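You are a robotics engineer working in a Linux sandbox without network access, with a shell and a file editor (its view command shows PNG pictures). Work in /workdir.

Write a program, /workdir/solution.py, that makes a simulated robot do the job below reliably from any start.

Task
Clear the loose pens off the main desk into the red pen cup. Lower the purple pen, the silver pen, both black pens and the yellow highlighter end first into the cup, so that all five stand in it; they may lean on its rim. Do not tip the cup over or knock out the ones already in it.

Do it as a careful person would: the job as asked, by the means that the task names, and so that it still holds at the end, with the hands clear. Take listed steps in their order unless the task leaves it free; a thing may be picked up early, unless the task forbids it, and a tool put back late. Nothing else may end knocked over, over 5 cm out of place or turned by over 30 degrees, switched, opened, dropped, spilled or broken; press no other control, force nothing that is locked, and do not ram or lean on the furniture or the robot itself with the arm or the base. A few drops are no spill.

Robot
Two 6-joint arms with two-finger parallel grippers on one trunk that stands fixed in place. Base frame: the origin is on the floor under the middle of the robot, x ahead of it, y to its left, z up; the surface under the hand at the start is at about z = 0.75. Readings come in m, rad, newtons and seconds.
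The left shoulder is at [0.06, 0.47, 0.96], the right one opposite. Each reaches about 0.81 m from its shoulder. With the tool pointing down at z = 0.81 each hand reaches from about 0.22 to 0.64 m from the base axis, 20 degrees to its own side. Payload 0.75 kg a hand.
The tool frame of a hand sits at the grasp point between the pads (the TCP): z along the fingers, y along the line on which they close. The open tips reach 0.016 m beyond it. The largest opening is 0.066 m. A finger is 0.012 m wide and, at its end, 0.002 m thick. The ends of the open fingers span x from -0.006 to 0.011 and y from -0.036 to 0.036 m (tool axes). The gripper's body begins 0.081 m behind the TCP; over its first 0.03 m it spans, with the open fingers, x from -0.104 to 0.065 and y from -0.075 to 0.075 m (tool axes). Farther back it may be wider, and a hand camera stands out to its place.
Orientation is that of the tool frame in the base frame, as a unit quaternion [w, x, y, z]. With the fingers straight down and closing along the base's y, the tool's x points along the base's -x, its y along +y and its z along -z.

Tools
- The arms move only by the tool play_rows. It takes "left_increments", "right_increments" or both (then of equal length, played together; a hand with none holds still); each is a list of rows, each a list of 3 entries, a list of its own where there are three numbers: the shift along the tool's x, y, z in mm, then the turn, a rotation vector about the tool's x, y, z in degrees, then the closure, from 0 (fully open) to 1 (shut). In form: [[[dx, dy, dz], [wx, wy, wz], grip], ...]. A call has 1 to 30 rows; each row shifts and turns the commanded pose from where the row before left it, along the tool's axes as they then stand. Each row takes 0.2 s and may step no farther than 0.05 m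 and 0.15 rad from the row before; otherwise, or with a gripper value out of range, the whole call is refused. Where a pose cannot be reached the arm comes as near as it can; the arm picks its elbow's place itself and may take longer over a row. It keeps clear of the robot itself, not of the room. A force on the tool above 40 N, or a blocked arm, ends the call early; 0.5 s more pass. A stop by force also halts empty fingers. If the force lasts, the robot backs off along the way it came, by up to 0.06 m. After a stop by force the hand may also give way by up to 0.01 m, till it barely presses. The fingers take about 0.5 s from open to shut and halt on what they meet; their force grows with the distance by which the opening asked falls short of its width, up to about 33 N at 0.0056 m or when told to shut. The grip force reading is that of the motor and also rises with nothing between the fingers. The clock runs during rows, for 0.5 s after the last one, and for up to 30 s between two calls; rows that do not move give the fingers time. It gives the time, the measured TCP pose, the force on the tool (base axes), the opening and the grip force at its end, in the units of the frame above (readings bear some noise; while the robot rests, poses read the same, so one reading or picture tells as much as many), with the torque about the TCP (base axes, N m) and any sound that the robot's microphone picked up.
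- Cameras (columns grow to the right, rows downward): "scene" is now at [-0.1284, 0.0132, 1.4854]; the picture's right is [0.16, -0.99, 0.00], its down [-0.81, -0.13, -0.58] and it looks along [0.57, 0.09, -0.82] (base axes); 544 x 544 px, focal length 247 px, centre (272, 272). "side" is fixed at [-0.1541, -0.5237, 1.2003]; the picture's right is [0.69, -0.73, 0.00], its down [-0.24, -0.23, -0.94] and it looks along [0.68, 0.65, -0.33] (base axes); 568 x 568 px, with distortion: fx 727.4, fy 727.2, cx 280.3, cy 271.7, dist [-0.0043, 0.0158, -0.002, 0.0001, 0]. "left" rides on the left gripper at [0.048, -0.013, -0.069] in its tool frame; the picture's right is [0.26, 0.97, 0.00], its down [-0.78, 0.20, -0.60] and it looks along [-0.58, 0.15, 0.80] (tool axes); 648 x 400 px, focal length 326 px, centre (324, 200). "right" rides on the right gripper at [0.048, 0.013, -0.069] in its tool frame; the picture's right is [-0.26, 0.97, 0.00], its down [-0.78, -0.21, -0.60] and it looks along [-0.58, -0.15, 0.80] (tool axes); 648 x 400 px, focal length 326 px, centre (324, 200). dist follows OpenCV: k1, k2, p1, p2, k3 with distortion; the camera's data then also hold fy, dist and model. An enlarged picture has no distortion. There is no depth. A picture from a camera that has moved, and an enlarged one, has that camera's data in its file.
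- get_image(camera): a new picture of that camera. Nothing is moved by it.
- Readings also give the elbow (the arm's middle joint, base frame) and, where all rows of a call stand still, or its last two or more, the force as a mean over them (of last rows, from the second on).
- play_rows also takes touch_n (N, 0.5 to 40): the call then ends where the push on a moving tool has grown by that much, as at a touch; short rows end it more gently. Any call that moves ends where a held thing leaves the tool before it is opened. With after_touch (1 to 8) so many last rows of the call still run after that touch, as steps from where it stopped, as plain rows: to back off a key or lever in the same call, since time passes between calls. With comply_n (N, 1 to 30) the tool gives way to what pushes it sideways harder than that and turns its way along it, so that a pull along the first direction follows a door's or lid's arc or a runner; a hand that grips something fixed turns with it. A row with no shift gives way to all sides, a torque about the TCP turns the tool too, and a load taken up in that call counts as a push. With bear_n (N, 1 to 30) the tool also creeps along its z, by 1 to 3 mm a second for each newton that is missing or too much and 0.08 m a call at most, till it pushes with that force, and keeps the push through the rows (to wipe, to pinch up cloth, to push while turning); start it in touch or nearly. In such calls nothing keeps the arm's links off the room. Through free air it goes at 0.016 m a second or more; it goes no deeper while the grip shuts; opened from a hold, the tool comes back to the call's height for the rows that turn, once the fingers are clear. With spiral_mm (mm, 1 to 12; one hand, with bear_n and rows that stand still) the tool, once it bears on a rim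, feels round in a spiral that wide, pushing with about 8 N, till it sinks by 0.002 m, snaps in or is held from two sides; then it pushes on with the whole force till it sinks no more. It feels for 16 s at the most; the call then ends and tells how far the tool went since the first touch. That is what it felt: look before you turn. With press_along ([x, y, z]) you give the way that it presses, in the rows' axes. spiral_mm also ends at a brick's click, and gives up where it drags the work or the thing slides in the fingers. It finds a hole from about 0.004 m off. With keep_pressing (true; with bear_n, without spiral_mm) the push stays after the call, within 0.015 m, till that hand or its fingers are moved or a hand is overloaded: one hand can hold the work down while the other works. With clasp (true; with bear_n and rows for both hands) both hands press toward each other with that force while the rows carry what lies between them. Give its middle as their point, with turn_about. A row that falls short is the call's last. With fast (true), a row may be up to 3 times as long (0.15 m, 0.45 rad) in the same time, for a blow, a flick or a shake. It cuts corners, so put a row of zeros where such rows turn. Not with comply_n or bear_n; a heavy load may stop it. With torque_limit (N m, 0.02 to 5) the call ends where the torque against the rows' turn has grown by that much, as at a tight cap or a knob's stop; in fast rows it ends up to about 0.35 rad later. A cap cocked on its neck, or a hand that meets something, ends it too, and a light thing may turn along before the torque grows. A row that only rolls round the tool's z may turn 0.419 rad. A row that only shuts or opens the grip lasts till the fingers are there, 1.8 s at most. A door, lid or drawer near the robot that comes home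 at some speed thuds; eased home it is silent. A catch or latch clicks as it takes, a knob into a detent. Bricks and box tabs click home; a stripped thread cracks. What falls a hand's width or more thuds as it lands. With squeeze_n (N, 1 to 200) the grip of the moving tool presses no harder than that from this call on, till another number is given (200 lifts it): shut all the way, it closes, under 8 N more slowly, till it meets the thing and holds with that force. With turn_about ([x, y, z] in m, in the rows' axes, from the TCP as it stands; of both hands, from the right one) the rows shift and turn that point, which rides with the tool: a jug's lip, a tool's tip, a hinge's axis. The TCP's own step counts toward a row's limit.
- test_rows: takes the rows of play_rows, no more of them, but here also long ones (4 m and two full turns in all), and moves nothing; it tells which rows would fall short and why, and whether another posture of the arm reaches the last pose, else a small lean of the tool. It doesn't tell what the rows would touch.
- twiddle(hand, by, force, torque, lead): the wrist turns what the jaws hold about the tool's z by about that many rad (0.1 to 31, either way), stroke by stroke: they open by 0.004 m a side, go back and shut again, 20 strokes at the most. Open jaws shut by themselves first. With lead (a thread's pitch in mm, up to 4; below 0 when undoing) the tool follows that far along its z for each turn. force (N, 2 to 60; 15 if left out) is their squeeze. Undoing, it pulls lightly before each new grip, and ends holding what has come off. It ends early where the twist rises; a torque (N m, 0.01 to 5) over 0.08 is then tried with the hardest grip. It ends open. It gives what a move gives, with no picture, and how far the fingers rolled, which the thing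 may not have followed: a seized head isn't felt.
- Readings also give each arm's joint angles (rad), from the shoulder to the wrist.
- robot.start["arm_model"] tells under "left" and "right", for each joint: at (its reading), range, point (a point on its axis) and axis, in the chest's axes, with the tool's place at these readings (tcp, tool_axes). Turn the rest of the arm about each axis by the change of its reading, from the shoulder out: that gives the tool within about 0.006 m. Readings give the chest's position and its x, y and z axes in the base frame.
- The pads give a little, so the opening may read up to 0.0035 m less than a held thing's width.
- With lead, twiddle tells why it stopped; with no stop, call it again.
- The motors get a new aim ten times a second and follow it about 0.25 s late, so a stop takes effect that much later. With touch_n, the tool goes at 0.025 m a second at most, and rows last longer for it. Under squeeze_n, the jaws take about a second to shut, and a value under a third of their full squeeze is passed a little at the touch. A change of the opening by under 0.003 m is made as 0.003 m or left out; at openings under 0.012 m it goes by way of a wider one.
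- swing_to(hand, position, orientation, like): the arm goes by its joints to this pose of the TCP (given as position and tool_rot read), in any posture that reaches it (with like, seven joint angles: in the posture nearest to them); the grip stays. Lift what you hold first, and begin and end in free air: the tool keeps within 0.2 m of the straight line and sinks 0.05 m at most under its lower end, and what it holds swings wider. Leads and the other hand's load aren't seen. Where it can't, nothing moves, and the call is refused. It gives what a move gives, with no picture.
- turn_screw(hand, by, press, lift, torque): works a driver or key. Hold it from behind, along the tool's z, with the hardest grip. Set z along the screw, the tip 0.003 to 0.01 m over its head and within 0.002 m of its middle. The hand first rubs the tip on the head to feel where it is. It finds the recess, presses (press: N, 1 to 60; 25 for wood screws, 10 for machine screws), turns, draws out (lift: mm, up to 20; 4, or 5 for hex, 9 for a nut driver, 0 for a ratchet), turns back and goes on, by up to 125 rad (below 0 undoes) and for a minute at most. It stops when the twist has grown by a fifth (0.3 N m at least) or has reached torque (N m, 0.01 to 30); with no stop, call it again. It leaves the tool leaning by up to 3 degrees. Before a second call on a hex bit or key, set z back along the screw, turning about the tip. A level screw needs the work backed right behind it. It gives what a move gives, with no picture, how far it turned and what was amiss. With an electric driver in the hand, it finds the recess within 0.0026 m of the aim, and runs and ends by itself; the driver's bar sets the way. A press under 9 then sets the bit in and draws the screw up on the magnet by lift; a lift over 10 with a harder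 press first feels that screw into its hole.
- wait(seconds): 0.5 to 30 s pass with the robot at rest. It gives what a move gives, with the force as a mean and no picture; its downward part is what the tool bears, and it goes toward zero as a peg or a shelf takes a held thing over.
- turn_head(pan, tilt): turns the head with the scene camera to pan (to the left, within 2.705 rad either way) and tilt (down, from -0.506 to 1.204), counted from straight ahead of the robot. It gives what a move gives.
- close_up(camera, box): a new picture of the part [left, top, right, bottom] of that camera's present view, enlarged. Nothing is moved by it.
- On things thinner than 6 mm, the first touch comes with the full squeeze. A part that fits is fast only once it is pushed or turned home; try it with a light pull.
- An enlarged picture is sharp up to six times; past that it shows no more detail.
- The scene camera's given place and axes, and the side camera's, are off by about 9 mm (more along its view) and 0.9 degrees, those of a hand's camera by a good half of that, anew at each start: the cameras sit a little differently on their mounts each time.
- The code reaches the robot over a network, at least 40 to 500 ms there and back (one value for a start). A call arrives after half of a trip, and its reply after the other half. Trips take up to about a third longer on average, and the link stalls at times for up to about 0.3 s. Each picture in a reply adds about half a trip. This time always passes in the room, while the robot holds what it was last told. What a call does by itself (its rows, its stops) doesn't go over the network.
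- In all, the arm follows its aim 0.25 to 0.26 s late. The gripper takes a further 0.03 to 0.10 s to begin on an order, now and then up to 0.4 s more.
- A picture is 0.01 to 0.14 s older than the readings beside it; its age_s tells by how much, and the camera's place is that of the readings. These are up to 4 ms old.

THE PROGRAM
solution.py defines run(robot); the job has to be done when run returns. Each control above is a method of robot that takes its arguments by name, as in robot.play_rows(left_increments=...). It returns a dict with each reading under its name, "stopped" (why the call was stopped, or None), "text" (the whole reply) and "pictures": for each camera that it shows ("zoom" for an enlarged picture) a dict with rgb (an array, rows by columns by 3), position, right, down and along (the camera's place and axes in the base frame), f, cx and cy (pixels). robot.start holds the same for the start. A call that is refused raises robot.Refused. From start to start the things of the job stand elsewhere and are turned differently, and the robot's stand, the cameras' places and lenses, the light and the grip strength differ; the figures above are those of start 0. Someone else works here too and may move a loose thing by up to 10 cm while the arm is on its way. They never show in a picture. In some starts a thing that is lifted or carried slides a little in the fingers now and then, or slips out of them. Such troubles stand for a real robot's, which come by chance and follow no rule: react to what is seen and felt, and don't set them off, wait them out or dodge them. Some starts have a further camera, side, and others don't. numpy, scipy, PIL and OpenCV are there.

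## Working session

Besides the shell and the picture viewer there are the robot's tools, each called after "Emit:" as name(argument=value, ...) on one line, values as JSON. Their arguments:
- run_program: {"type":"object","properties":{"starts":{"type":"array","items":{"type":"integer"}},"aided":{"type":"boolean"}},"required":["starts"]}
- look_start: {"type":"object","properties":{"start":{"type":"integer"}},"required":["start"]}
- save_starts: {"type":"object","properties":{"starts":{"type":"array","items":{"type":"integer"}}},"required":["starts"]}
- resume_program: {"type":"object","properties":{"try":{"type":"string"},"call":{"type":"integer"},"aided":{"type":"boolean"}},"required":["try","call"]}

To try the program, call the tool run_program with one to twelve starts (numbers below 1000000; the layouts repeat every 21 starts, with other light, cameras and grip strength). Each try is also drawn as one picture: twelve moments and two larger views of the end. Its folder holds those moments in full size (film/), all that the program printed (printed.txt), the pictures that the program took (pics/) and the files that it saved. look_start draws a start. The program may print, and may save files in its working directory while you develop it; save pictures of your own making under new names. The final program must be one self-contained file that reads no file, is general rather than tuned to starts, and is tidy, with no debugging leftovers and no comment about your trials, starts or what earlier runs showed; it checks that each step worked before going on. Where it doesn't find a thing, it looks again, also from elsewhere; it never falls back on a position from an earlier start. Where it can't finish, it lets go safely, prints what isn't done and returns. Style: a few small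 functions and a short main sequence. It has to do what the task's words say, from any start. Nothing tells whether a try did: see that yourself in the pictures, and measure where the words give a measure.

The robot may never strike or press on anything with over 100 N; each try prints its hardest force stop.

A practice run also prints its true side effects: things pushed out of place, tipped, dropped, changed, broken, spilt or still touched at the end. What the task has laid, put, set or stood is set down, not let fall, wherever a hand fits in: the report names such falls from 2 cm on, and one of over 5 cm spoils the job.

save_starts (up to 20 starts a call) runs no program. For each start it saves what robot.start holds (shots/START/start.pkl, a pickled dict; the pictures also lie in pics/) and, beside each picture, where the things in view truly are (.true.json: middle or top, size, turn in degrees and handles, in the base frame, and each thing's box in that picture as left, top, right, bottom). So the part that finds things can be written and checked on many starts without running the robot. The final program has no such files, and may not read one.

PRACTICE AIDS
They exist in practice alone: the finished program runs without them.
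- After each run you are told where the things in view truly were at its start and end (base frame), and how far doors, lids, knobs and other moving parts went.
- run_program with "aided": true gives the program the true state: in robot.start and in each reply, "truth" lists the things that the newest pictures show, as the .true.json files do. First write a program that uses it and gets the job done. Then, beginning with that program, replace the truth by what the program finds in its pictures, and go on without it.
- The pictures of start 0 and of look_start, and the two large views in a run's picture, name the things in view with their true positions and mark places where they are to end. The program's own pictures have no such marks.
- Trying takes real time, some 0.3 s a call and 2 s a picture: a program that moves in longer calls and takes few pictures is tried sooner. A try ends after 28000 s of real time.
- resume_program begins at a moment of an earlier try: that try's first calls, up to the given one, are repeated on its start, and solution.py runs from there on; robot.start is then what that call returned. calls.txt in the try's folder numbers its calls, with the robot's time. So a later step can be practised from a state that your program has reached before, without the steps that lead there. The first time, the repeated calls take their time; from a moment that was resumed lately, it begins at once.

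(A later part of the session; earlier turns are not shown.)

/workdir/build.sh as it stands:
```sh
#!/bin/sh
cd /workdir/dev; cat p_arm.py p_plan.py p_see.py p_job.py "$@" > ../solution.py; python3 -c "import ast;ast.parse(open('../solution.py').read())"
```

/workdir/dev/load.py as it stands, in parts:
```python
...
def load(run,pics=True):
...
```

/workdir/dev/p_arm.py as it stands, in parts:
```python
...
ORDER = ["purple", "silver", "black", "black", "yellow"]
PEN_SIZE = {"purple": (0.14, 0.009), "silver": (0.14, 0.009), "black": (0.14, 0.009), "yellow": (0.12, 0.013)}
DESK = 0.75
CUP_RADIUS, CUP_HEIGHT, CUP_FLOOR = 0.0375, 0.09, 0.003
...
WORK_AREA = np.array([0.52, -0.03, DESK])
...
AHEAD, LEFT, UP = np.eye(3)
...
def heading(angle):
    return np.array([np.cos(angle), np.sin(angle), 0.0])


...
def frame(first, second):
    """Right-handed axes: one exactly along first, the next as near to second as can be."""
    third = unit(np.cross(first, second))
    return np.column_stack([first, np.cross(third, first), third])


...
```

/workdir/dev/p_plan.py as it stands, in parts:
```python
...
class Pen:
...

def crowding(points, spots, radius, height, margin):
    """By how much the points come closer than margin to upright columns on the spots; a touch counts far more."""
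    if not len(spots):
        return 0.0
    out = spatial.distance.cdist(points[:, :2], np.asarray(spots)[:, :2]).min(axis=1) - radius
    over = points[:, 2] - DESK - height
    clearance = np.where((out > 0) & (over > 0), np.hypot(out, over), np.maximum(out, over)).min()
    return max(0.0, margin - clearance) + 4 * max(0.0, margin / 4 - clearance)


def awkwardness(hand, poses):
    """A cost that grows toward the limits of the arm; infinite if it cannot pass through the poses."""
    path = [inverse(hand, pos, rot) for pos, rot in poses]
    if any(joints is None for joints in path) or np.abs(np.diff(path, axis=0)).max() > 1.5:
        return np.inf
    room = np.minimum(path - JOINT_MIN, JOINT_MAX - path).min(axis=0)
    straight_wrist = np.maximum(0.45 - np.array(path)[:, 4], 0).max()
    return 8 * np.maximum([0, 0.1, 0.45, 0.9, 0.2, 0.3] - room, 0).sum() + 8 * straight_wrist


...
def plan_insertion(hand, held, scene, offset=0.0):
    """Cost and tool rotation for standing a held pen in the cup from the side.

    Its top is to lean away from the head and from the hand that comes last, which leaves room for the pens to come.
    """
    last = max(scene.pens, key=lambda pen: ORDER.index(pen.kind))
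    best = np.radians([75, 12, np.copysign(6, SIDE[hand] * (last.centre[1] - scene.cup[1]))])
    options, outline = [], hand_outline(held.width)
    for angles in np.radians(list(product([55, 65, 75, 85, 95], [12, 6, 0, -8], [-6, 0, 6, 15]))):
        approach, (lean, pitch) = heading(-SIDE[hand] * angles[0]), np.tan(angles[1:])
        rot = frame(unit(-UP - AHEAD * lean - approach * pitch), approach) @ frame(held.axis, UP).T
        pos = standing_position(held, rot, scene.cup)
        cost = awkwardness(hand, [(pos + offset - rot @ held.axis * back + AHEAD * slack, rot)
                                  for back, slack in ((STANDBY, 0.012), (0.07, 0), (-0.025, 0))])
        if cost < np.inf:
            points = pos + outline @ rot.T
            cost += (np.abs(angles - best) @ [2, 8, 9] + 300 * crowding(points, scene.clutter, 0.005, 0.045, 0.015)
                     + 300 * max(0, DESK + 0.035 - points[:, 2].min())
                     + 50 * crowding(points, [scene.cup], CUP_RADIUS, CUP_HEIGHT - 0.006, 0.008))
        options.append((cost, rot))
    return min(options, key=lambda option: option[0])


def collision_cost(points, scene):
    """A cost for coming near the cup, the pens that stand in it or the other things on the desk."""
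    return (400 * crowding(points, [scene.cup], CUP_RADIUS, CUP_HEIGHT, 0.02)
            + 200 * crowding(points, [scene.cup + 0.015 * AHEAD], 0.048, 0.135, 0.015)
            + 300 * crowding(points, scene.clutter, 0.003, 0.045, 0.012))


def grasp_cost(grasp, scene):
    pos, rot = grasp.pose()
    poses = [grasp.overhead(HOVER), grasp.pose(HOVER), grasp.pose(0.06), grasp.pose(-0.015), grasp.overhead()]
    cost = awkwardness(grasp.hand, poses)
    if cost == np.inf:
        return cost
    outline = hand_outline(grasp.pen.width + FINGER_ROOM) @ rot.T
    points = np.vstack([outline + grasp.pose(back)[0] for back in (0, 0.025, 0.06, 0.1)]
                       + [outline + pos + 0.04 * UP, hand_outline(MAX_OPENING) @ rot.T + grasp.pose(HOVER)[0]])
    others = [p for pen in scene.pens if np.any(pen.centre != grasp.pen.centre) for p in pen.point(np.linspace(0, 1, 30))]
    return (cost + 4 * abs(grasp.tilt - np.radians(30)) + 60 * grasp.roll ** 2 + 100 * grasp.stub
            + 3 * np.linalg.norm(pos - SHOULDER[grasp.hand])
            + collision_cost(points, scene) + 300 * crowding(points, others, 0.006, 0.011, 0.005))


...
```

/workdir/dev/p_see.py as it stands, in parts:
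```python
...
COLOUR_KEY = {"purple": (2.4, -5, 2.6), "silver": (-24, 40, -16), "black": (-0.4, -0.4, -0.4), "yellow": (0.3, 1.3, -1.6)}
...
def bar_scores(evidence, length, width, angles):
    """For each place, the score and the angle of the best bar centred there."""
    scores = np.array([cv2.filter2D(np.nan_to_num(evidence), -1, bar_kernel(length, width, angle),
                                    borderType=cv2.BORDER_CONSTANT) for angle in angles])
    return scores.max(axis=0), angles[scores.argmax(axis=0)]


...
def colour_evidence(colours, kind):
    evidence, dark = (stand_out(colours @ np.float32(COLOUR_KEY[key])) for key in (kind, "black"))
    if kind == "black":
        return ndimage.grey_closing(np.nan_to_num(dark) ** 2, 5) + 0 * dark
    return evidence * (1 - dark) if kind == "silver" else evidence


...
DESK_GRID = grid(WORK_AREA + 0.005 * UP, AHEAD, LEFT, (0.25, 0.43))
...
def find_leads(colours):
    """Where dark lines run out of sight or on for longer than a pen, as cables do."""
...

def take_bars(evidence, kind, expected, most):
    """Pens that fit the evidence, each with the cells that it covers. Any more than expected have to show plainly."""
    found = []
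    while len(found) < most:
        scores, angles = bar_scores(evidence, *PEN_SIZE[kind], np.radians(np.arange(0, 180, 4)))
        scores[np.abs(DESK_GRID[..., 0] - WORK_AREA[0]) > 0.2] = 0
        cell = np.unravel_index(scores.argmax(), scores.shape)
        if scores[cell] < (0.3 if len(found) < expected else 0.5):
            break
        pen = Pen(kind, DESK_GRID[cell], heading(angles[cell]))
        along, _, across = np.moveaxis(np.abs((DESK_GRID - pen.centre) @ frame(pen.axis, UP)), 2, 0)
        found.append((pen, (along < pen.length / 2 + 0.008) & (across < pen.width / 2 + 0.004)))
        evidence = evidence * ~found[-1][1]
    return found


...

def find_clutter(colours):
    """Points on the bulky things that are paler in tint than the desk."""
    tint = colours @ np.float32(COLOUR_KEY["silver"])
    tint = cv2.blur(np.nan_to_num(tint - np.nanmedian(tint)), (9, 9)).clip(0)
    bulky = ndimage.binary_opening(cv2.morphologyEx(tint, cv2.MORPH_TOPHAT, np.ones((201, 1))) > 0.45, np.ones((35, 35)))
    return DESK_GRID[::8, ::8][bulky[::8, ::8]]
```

View /workdir/v/a.png

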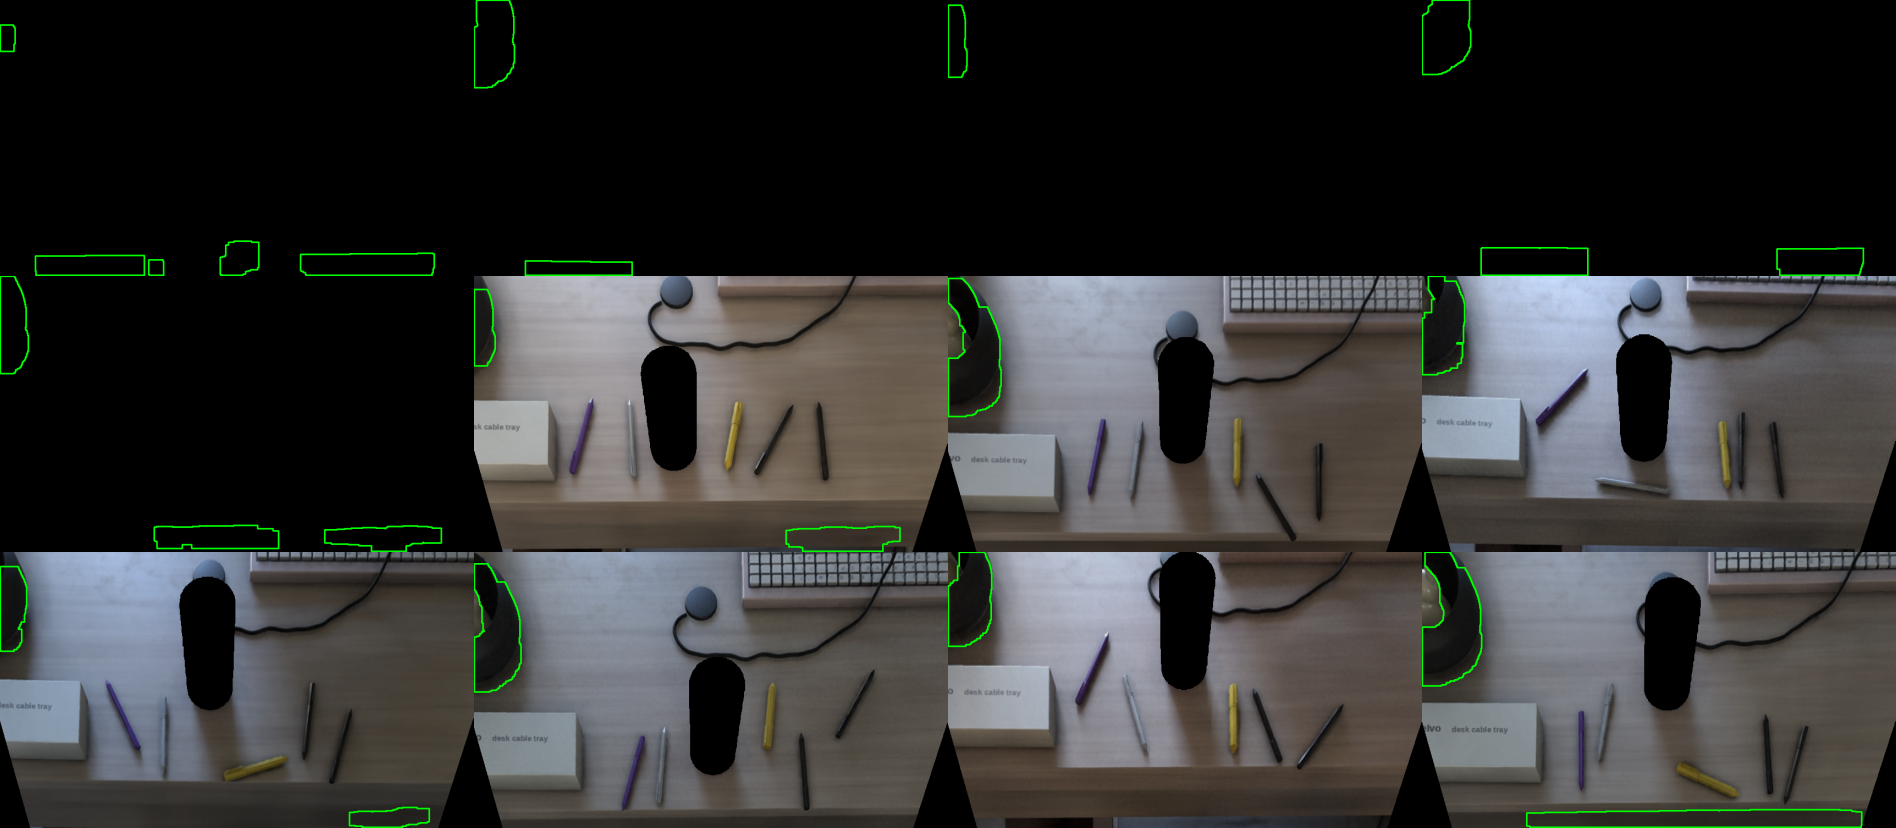

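```bash
cd /workdir/dev; python3 - <<'E'
p='p_see.py'; s=open(p).read()
old=s[s.index('def take_bars'):]
new='''def take_bars(layers, kind, expected, most):
    """Pens that fit a layer of evidence, each with the cells it covers. Any more than expected have to show plainly."""
    found = []
    while len(found) < most:
        scores, angles = np.stack([bar_scores(layer, *PEN_SIZE[kind], np.radians(np.arange(0, 180, 4)))
                                   for layer in layers], axis=1)
        scores[:, np.abs(DESK_GRID[..., 0] - WORK_AREA[0]) > 0.2] = 0
        best = np.unravel_index(scores.argmax(), scores.shape)
        if scores[best] < (0.3 if len(found) < expected else 0.5):
            break
        pen = Pen(kind, DESK_GRID[best[1:]], heading(angles[best]))
        along, _, across = np.moveaxis(np.abs((DESK_GRID - pen.centre) @ frame(pen.axis, UP)), 2, 0)
        found.append((pen, (along < pen.length / 2 + 0.008) & (across < pen.width / 2 + 0.004)))
        layers = layers * ~found[-1][1]
    return found


def find_pens(colours, expected):
    """The loose pens on a map of the desk. Silver and black are told apart by comparison, as both may glint."""
    pens, free = [], ~find_leads(colours)
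    for kind in ("yellow", "purple"):
        for pen, cells in take_bars([colour_evidence(colours, kind)], kind, expected.count(kind), 1):
            pens.append(pen)
            free &= ~cells
    silver, black = (np.nan_to_num(colour_evidence(colours, kind)) * free for kind in ("silver", "black"))
    found = take_bars([silver, black], "black", expected.count("black") + expected.count("silver"), 3)
    paleness = [(silver - black)[cells].mean() for _, cells in found]
    if len(found) > expected.count("black") or (found and "silver" in expected and max(paleness) > -0.05):
        found[np.argmax(paleness)][0].kind = "silver"
    return pens + [pen for pen, _ in found]


def find_clutter(colours, eye):
    """Points on top of the bulky things: those paler in tint than the desk, and dark ones, taken to be taller."""
    tint, shade = (colours @ np.float32(COLOUR_KEY[key]) for key in ("silver", "black"))
    tint = cv2.blur(np.nan_to_num(tint - np.nanmedian(tint)), (9, 9)).clip(0)
    pale = cv2.morphologyEx(tint, cv2.MORPH_TOPHAT, np.ones((201, 1))) > 0.45
    dark = (shade - np.nanmedian(shade) > 0.65) & (DESK_GRID[..., 0] > WORK_AREA[0] - 0.05)
    pale, dark = (DESK_GRID[::8, ::8][ndimage.binary_opening(mask, np.ones((size, size)))[::8, ::8]]
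                  for mask, size in ((pale, 35), (dark, 21)))
    return np.vstack([pale + 0.04 * UP, dark + 0.07 * UP, dark + 0.07 * (eye - dark) / (eye[2] - DESK)])

'''
s=s.replace(old,new); open(p,'w').write(s)

p='p_plan.py'; s=open(p).read()
old=s[s.index('def crowding'):s.index('def awkwardness')]
new='''def crowding(points, tops, radius, margin):
    """By how much the points come closer than margin to upright columns with these tops; a touch counts far more."""
    if not len(tops):
        return 0.0
    out = spatial.distance.cdist(points[:, :2], np.asarray(tops)[:, :2]) - radius
    over = points[:, 2:] - np.asarray(tops)[:, 2]
    near = np.maximum(out, over) < margin
    out, over = out[near], over[near]
    clearance = np.where((out > 0) & (over > 0), np.hypot(out, over), np.maximum(out, over)).min(initial=margin)
    return margin - clearance + 4 * max(0.0, margin / 4 - clearance)


'''
s=s.replace(old,new)
s=s.replace('crowding(points, scene.clutter, 0.005, 0.045, 0.015)','crowding(points, scene.clutter, 0.005, 0.015)')
s=s.replace('crowding(points, [scene.cup], CUP_RADIUS, CUP_HEIGHT - 0.006, 0.008)','crowding(points, [scene.cup + UP * (CUP_HEIGHT - 0.006)], CUP_RADIUS, 0.008)')
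s=s.replace('crowding(points, [scene.cup], CUP_RADIUS, CUP_HEIGHT, 0.02)','crowding(points, [scene.cup + UP * CUP_HEIGHT], CUP_RADIUS, 0.02)')
s=s.replace('crowding(points, [scene.cup + 0.015 * AHEAD], 0.048, 0.135, 0.015)','crowding(points, [scene.cup + [0.015, 0, 0.135]], 0.048, 0.015)')
s=s.replace('crowding(points, scene.clutter, 0.003, 0.045, 0.012)','crowding(points, scene.clutter, 0.003, 0.012)')
s=s.replace('''    others = [p for pen in scene.pens if np.any(pen.centre != grasp.pen.centre) for p in pen.point(np.linspace(0, 1, 30))]
''','''    others = [point + 0.006 * UP for pen in scene.pens if np.any(pen.centre != grasp.pen.centre)
              for point in pen.point(np.linspace(0, 1, 30))]
''').replace('crowding(points, others, 0.006, 0.011, 0.005)','crowding(points, others, 0.006, 0.005)')
open(p,'w').write(s)
p='p_job.py'; s=open(p).read()
s=s.replace('find_clutter(colours)','find_clutter(colours, overview["position"])'); open(p,'w').write(s)
E
cd ..; ./build.sh logger.py; cd dev; cat > t_m6.py <<'E'
from rp import *
cv2.setNumThreads(1)
D=pickle.load(open('/tmp/maps2.pkl','rb'))[int(sys.argv[1])::2]; F=[]; S=[]
_tb=take_bars; G=find_pens.__globals__; keep={}
def tb(layers,kind,expected,most):
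    r=_tb(layers,kind,expected,most); keep['l']=layers; keep['f']=r; return r
G['take_bars']=tb
for tag,c,K in D:
    c=np.float32(c); t=time.time(); pens=find_pens(c,ORDER); t=time.time()-t; K=[Pen(*k) for k in K]
    err=[min([np.linalg.norm((p.centre-k.centre)[:2]) for p in pens if k.kind==p.kind],default=9) for k in K]
    if max(err)>0.02 or len(pens)!=5: print(tag,len(pens),np.round(err,3))
    silver,black=keep['l']; F.append((*sorted(round(float((silver-black)[m].mean()),2) for _,m in keep['f'])[-2:],tag))
    cl=find_clutter(c,np.array([-0.128,0.013,1.485])); d=cl[cl[:,2]>0.81]
    if len(d) and d[:,1].min()<0.25: print(tag,'dark',len(d),d.min(0).round(2),d.max(0).round(2))
print(t,'second',sorted(F)[-3:],'first',sorted(F,key=lambda f:f[1])[:3])
E
(OMP_NUM_THREADS=1 python3 t_m6.py 0 > /tmp/a.txt & OMP_NUM_THREADS=1 python3 t_m6.py 1 > /tmp/b.txt; wait); cat /tmp/a.txt /tmp/b.txt
```

```text
011_46:5 dark 504 [ 0.49 -0.35  0.82] [0.77 0.4  0.82]
012_56:5 5 [0.006 0.293 0.046 0.002 0.006]
017_start159 4 [0.004 9.    0.001 0.001 0.004]
7.034792423248291 second [(-0.06, 0.37, '015_start107'), (0.02, 0.31, '016_start141'), (0.13, 0.39, '017_start155')] first [(-0.36, -0.13, '017_start159'), (-0.1, -0.09, '012_56:5'), (-0.18, 0.17, '017_start147')]
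015_start109 dark 638 [ 0.46 -0.06  0.82] [0.77 0.4  0.82]
017_start152 dark 504 [ 0.46 -0.34  0.82] [0.77 0.4  0.82]
017_start154 dark 510 [ 0.48 -0.04  0.82] [0.77 0.4  0.82]
6.746727705001831 second [(-0.1, 0.26, '014_start114'), (-0.1, 0.32, '011_51:5'), (-0.03, 0.4, '009_2:5')] first [(-0.18, 0.16, '011_45:5'), (-0.15, 0.17, '012_59:5'), (-0.15, 0.18, '012_55:5')]
```

```bash
cd /workdir; for s in 161 149 159; do echo == $s; grep -v '!stow\|!pick\|!search' runs/017_start$s/dbg.txt | sed -E 's/ -?[0-9]+d / /g; s/ \|p[0-9]+ [0-9.]+\[[^]]*\]//g; s/tip \[[^]]*\] //; s/held [0-9.]+ d \[[^]]*\] //' | grep -v 'lift \[' | uniq | cut -c1-200 | tail -n 24; done; grep -B3 -A3 "!" runs/017_start152/dbg.txt | tail -n 9 | cut -c1-250;  grep -B3 -A1 "out of reach" runs/017_start147/dbg.txt | cut -c1-250
```

```text
== 161
PLAN black right stub 25 tilt 30 roll 0 at [ 0.36  -0.187] az 4 cost 4.3 call 178
 |down -0 [0, 1, 0] F-4 |seat [0.7, -0.5, -0.5] F9 gap 0.0092
   p55 axis [-0.05  0.13 -0.99] err [-7, -4, 1]
 |down 9 [2, 1, 10] F-6 |released [([-4, 23], 0), ([17, 2], 0), ([-3, -12], 0), ([9, 5], 9)]
SURVEY t 395 cup [580, 78] y true [564, 50] [([-12, 10], 0), ([17, 2], 0), ([-11, -11], 0), ([-1, -15], 0)]
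PLAN yellow right stub 19 tilt 30 roll 0 at [ 0.375 -0.091] az -4 cost 3.5 call 233
 |down 2 [0, 2, 3] F-5 |seat [0.1, -0.3, -0.3] F8 gap 0.0139
   p69 axis [-0.06  0.11 -0.99] err [-9, -4, -1]
 |down 22 [1, -2, 22] F-3   p70 axis [ 0.14  0.   -0.99] err [-8, -5, -3]
 |down 64 [-8, 0, 56] F-7   p71 axis [ 0.13 -0.   -0.99] err [-8, -4, -2]
 |down 48 [-4, -2, 47] F-7   p72 axis [ 0.05  0.09 -0.99] err [-8, -4, -2]
 |down 54 [-1, -5, 53] F-6  !insert call 313 pic 72: the pen does not go down into the cup
SURVEY t 567 cup [583, 96] y true [567, 68] [([-14, -1], 1), ([3, 12], 0), ([-12, -14], 0), ([-2, -19], 0)]
PLAN yellow left stub 19 tilt 38 roll -7 at [ 0.373 -0.083] az -12 cost 5.4 call 334
  !trace_lying call 346 pic 82: the pen is not where it was
SURVEY t 606 cup [583, 96] y true [567, 68] [([-14, -1], 1), ([3, 12], 0), ([-12, -14], 0), ([-2, -19], 0)]
PLAN yellow right stub 19 tilt 30 roll 0 at [ 0.427 -0.11 ] az -12 cost 3.6 call 354
 |down 3 [2, 3, 3] F-4 |seat [-0.1, -1.0, -0.7] F9 gap 0.0139
   p95 axis [-0.07  0.09 -0.99] err [-9, -4, 1]
 |down 30 [2, 1, 31] F-3   p96 axis [ 0.13 -0.   -0.99] err [-10, -5, 1]
 |down 60 [-9, 2, 60] F-5   p97 axis [ 0.14  0.   -0.99] err [-9, -5, 0]
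 |down 58 [-9, 3, 58] F-4   p98 axis [ 0.14 -0.   -0.99] err [-10, -4, 1]
 |down 30 [-4, 3, 30] F-5 |released [([-16, -5], 0), ([-5, 10], 1), ([-11, -16], 0), ([-2, -18], 0), ([3, 14], 29)]
SURVEY t 761 cup [580, 104]  true [565, 75] [([-17, -5], 0), ([-6, 10], 1), ([-12, -16], 0), ([-2, -18], 0), ([4, 23], 0)]
== 149
SURVEY t 110 cup [531, 34] ysbb true [544, 29] [([-5, 21], 0)]
PLAN silver left stub 25 tilt 30 roll 0 at [0.392 0.125] az 4 cost 4.1 call 70
 |down -3 [3, 2, -2] F-5 |seat [0.2, -1.1, -0.8] F11 gap 0.0092
   p29 axis [-0.17 -0.05 -0.98] err [-2, 0, -3]
 |down 23 [10, 4, 24] F-6   p30 axis [-0.18 -0.1  -0.98] err [-5, -2, 1]
 |down 26 [8, 6, 25] F-7   p31 axis [-0.18 -0.1  -0.98] err [-5, -2, 1]
 |down 2 [6, 3, 3] F-5 |released [([0, 15], 0), ([-2, -6], 2)]
SURVEY t 258 cup [530, 32] ybb true [544, 27] [([3, 13], 1), ([-1, 4], 0)]
PLAN black right stub 25 tilt 30 roll 0 at [ 0.519 -0.209] az -8 cost 4.2 call 165
 |down -0 [-1, 2, 0] F-5 |seat [0.8, 0.0, 0.1] F8 gap 0.0092
   p43 axis [-0.09  0.01 -1.  ] err [6, 0, -9]
 |down -3 [0, 0, -4] F-8 |released [([5, 19], 0), ([-4, 11], 1), ([-7, -10], 1)]
SURVEY t 353 cup [533, 38] yb true [547, 33] [([5, 19], 0), ([-4, 11], 1), ([-6, -10], 1)]
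PLAN black right stub 25 tilt 30 roll 0 at [ 0.527 -0.18 ] az 8 cost 4.3 call 221
 |down -1 [0, 1, -1] F-4 |seat [0.3, 0.0, -0.1] F10 gap 0.0092
   p55 axis [-0.15  0.12 -0.98] err [4, 0, -4]
 |down 2 [0, 1, 2] F-4 |released [([11, 6], 0), ([-11, 12], 0), ([1, -11], 1), ([-28, -8], 1)]
SURVEY t 446 cup [529, 48] y true [543, 43] [([11, 6], 0), ([-11, 12], 0), ([-3, -24], 1), ([-28, -8], 1)]
PLAN yellow right stub 19 tilt 20 roll 0 at [ 0.504 -0.112] az 36 cost 4.5 call 276
 |down -2 [2, 1, -1] F-3 |seat [0.3, -0.2, -0.4] F10 gap 0.0141
   p67 axis [-0.   -0.04 -1.  ] err [7, 1, -5]
 |down 39 [1, 3, 39] F-5   p68 axis [-0.11 -0.01 -0.99] err [6, 1, -5]
 |down 2 [3, 1, 2] F-5 |released [([14, 5], 0), ([-7, 18], 0), ([12, -23], 1), ([-28, 3], 1), ([-2, -1], 1)]
SURVEY t 564 cup [539, 55]  true [552, 50] [([14, 5], 0), ([-7, 18], 1), ([12, -23], 1), ([-27, 3], 1), ([-3, -2], 1)]
== 159
   p29 axis [-0.16 -0.08 -0.98] err [-17, -3, 6]
 |down 5 [5, 3, 6] F-2 |released [([4, 11], 0), ([18, 4], 2)]
SURVEY t 225 cup [570, 23] ybb true [578, 17] [([4, 11], 0), ([24, 6], 0)]
PLAN black right stub 25 tilt 30 roll 0 at [ 0.347 -0.13 ] az 0 cost 4.0 call 130
 |down 1 [0, 2, 1] F-6 |seat [0.0, -0.7, -0.7] F10 gap 0.0089
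   p41 axis [-0.08  0.08 -0.99] err [-4, 0, -2]
 |down -4 [0, 2, -4] F-6 |released [([-4, 14], 0), ([24, 5], 0), ([4, 3], 1)]
SURVEY t 324 cup [570, 24] yb true [578, 18] [([-4, 14], 0), ([24, 5], 0), ([-1, -11], 1)]
PLAN black right stub 25 tilt 30 roll 0 at [ 0.419 -0.189] az -32 cost 4.0 call 185
 |down 0 [-1, 0, 1] F-3 |seat [0.2, -0.8, -0.8] F10 gap 0.0091
   p53 axis [-0.07  0.09 -0.99] err [-3, 0, -5]
 |down -8 [0, 4, -7] F-4 |released [([-5, 15], 0), ([24, 6], 0), ([-5, -21], 1), ([4, 8], 1)]
SURVEY t 421 cup [570, 24] y true [578, 17] [([-5, 15], 0), ([24, 6], 0), ([-3, -16], 1), ([-1, -5], 0)]
PLAN yellow right stub 19 tilt 30 roll 0 at [ 0.477 -0.077] az 0 cost 3.8 call 240
 |down 5 [0, 2, 6] F-4 |seat [0.1, -0.7, -0.4] F5 gap 0.0139
   p65 axis [-0.01 -0.   -1.  ] err [-16, 1, 12]
  !descend call 271 pic 65: stopped in row 4 (right hand): the held thing left the tool; the commanded pose is now the measured one
  !insert call 271 pic 65: stopped in row 4 (right hand): the held thing left the tool; the commanded pose is now the measured one
SURVEY t 496 cup [571, 23]  true [578, 17] [([-17, 14], 0), ([25, 6], 0), ([-9, -15], 1), ([-12, -2], 1), ([5, 7], 1)]
SURVEY t 531 cup [571, 23]  true [578, 17] [([-17, 14], 0), ([25, 6], 0), ([-9, -15], 1), ([-12, -2], 1), ([5, 7], 1)]
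SURVEY t 570 cup [571, 23]  true [578, 17] [([-17, 14], 0), ([25, 6], 0), ([-9, -15], 1), ([-12, -2], 1), ([5, 7], 1)]
SURVEY t 608 cup [571, 23]  true [578, 17] [([-17, 14], 0), ([25, 6], 0), ([-9, -15], 1), ([-12, -2], 1), ([5, 7], 1)]
SURVEY t 646 cup [571, 23]  true [578, 17] [([-17, 14], 0), ([25, 6], 0), ([-9, -15], 1), ([-12, -2], 1), ([5, 7], 1)]
SURVEY t 683 cup [571, 23]  true [578, 17] [([-17, 14], 0), ([25, 6], 0), ([-9, -15], 1), ([-12, -2], 1), ([5, 7], 1)]
SURVEY t 389 cup [521, -2] yb true [531, -3] [([10, 8], 1), ([-7, 19], 1), ([4, 0], 0)]
PLAN black right stub 25 tilt 30 roll 0 at [ 0.328 -0.271] az 0 cost 4.4 call 185
   lift [150, 40]   offset [8, -4, 0] p49
 |p51 0.70[16, -5] 2d |p52 0.75[3, 2] -0d |p53 0.75[0, 1] -0d  !descend call 202 pic 53: stopped in row 4 (right hand): the force on the tool passed its limit at 48 N (the readings are from after the
  !pick call 202 pic 53: stopped in row 4 (right hand): the force on the tool passed its limit at 48 N (the readings are from after the
  !stow call 203 pic 53: stopped in row 4 (right hand): the force on the tool passed its limit at 48 N (the readings are from after the
SURVEY t 444 cup [521, -2] yb true [531, -3] [([10, 8], 1), ([-7, 19], 1), ([4, 0], 0)]
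PLAN black right stub 25 tilt 20 roll -7 at [ 0.328 -0.271] az 0 cost 5.4 call 210
   lift [150, 0]   offset [7, -2, 0] p58
PLAN yellow left stub 19 tilt 30 roll 0 at [0.348 0.008] az -72 cost 4.5 call 259
   lift [150, 0]   offset [21, -22, 0] p75
 |p77 0.91[-17, 6] 2d |p78 0.94[-7, 7] -0d |p79 0.88[1, 2] -0d |down 2 [0, -2, 2] F-4 |p80 0.84[-2, 1] -0d |seat [0.6, 0.4, 0.6] F11 gap 0.014
 |down 2 [2, 0, 2] F-5  !stow call 296 pic 80: out of reach
SURVEY t 523 cup [519, 44] y true [544, 32] [([1, 20], 0), ([14, -9], 1), ([4, 5], 0), ([12, 0], 1)]
```

```bash
cd /workdir; ls; ls dev; wc -l dev/p_*.py solution.py; cat build.sh
```

```text
build.sh
dev
pics
runs
shots
solution.py
start0
v
base.py
calls.py
d_collect.py
d_truth.py
geo.py
kin.py
layouts.py
load.py
logger.py
mont.py
moves.py
old
p_aided.py
p_arm.py
p_job.py
p_plan.py
p_see.py
rp.py
short.sh
sum.py
t_b.py
t_c2.py
t_c3.py
t_c4.py
t_c5.py
t_c6.py
t_cup.py
t_dz.py
t_e1.py
t_ev.py
t_f.py
t_finger.py
t_finger2.py
t_fric.py
t_h3.py
t_hand.py
t_hand2.py
t_held.py
t_ins.py
t_inv.py
t_l2.py
t_l3.py
t_l4.py
t_lag.py
t_lag2.py
t_lay.py
t_lying.py
t_m.py
t_m2.py
t_m3.py
t_m4.py
t_m5.py
t_m6.py
t_p2.py
t_p3.py
t_p4.py
t_p5.py
t_p6.py
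t_p7.py
t_plan.py
t_s2.py
t_s3.py
t_s4.py
t_s5.py
t_s6.py
t_surv.py
t_surv0.py
t_sw.py
tags.py
  147 dev/p_aided.py
  206 dev/p_arm.py
  184 dev/p_job.py
  184 dev/p_plan.py
  266 dev/p_see.py
  917 solution.py
 1904 total
#!/bin/sh
cd /workdir/dev; cat p_arm.py p_plan.py p_see.py p_job.py "$@" > ../solution.py; python3 -c "import ast;ast.parse(open('../solution.py').read())"
```

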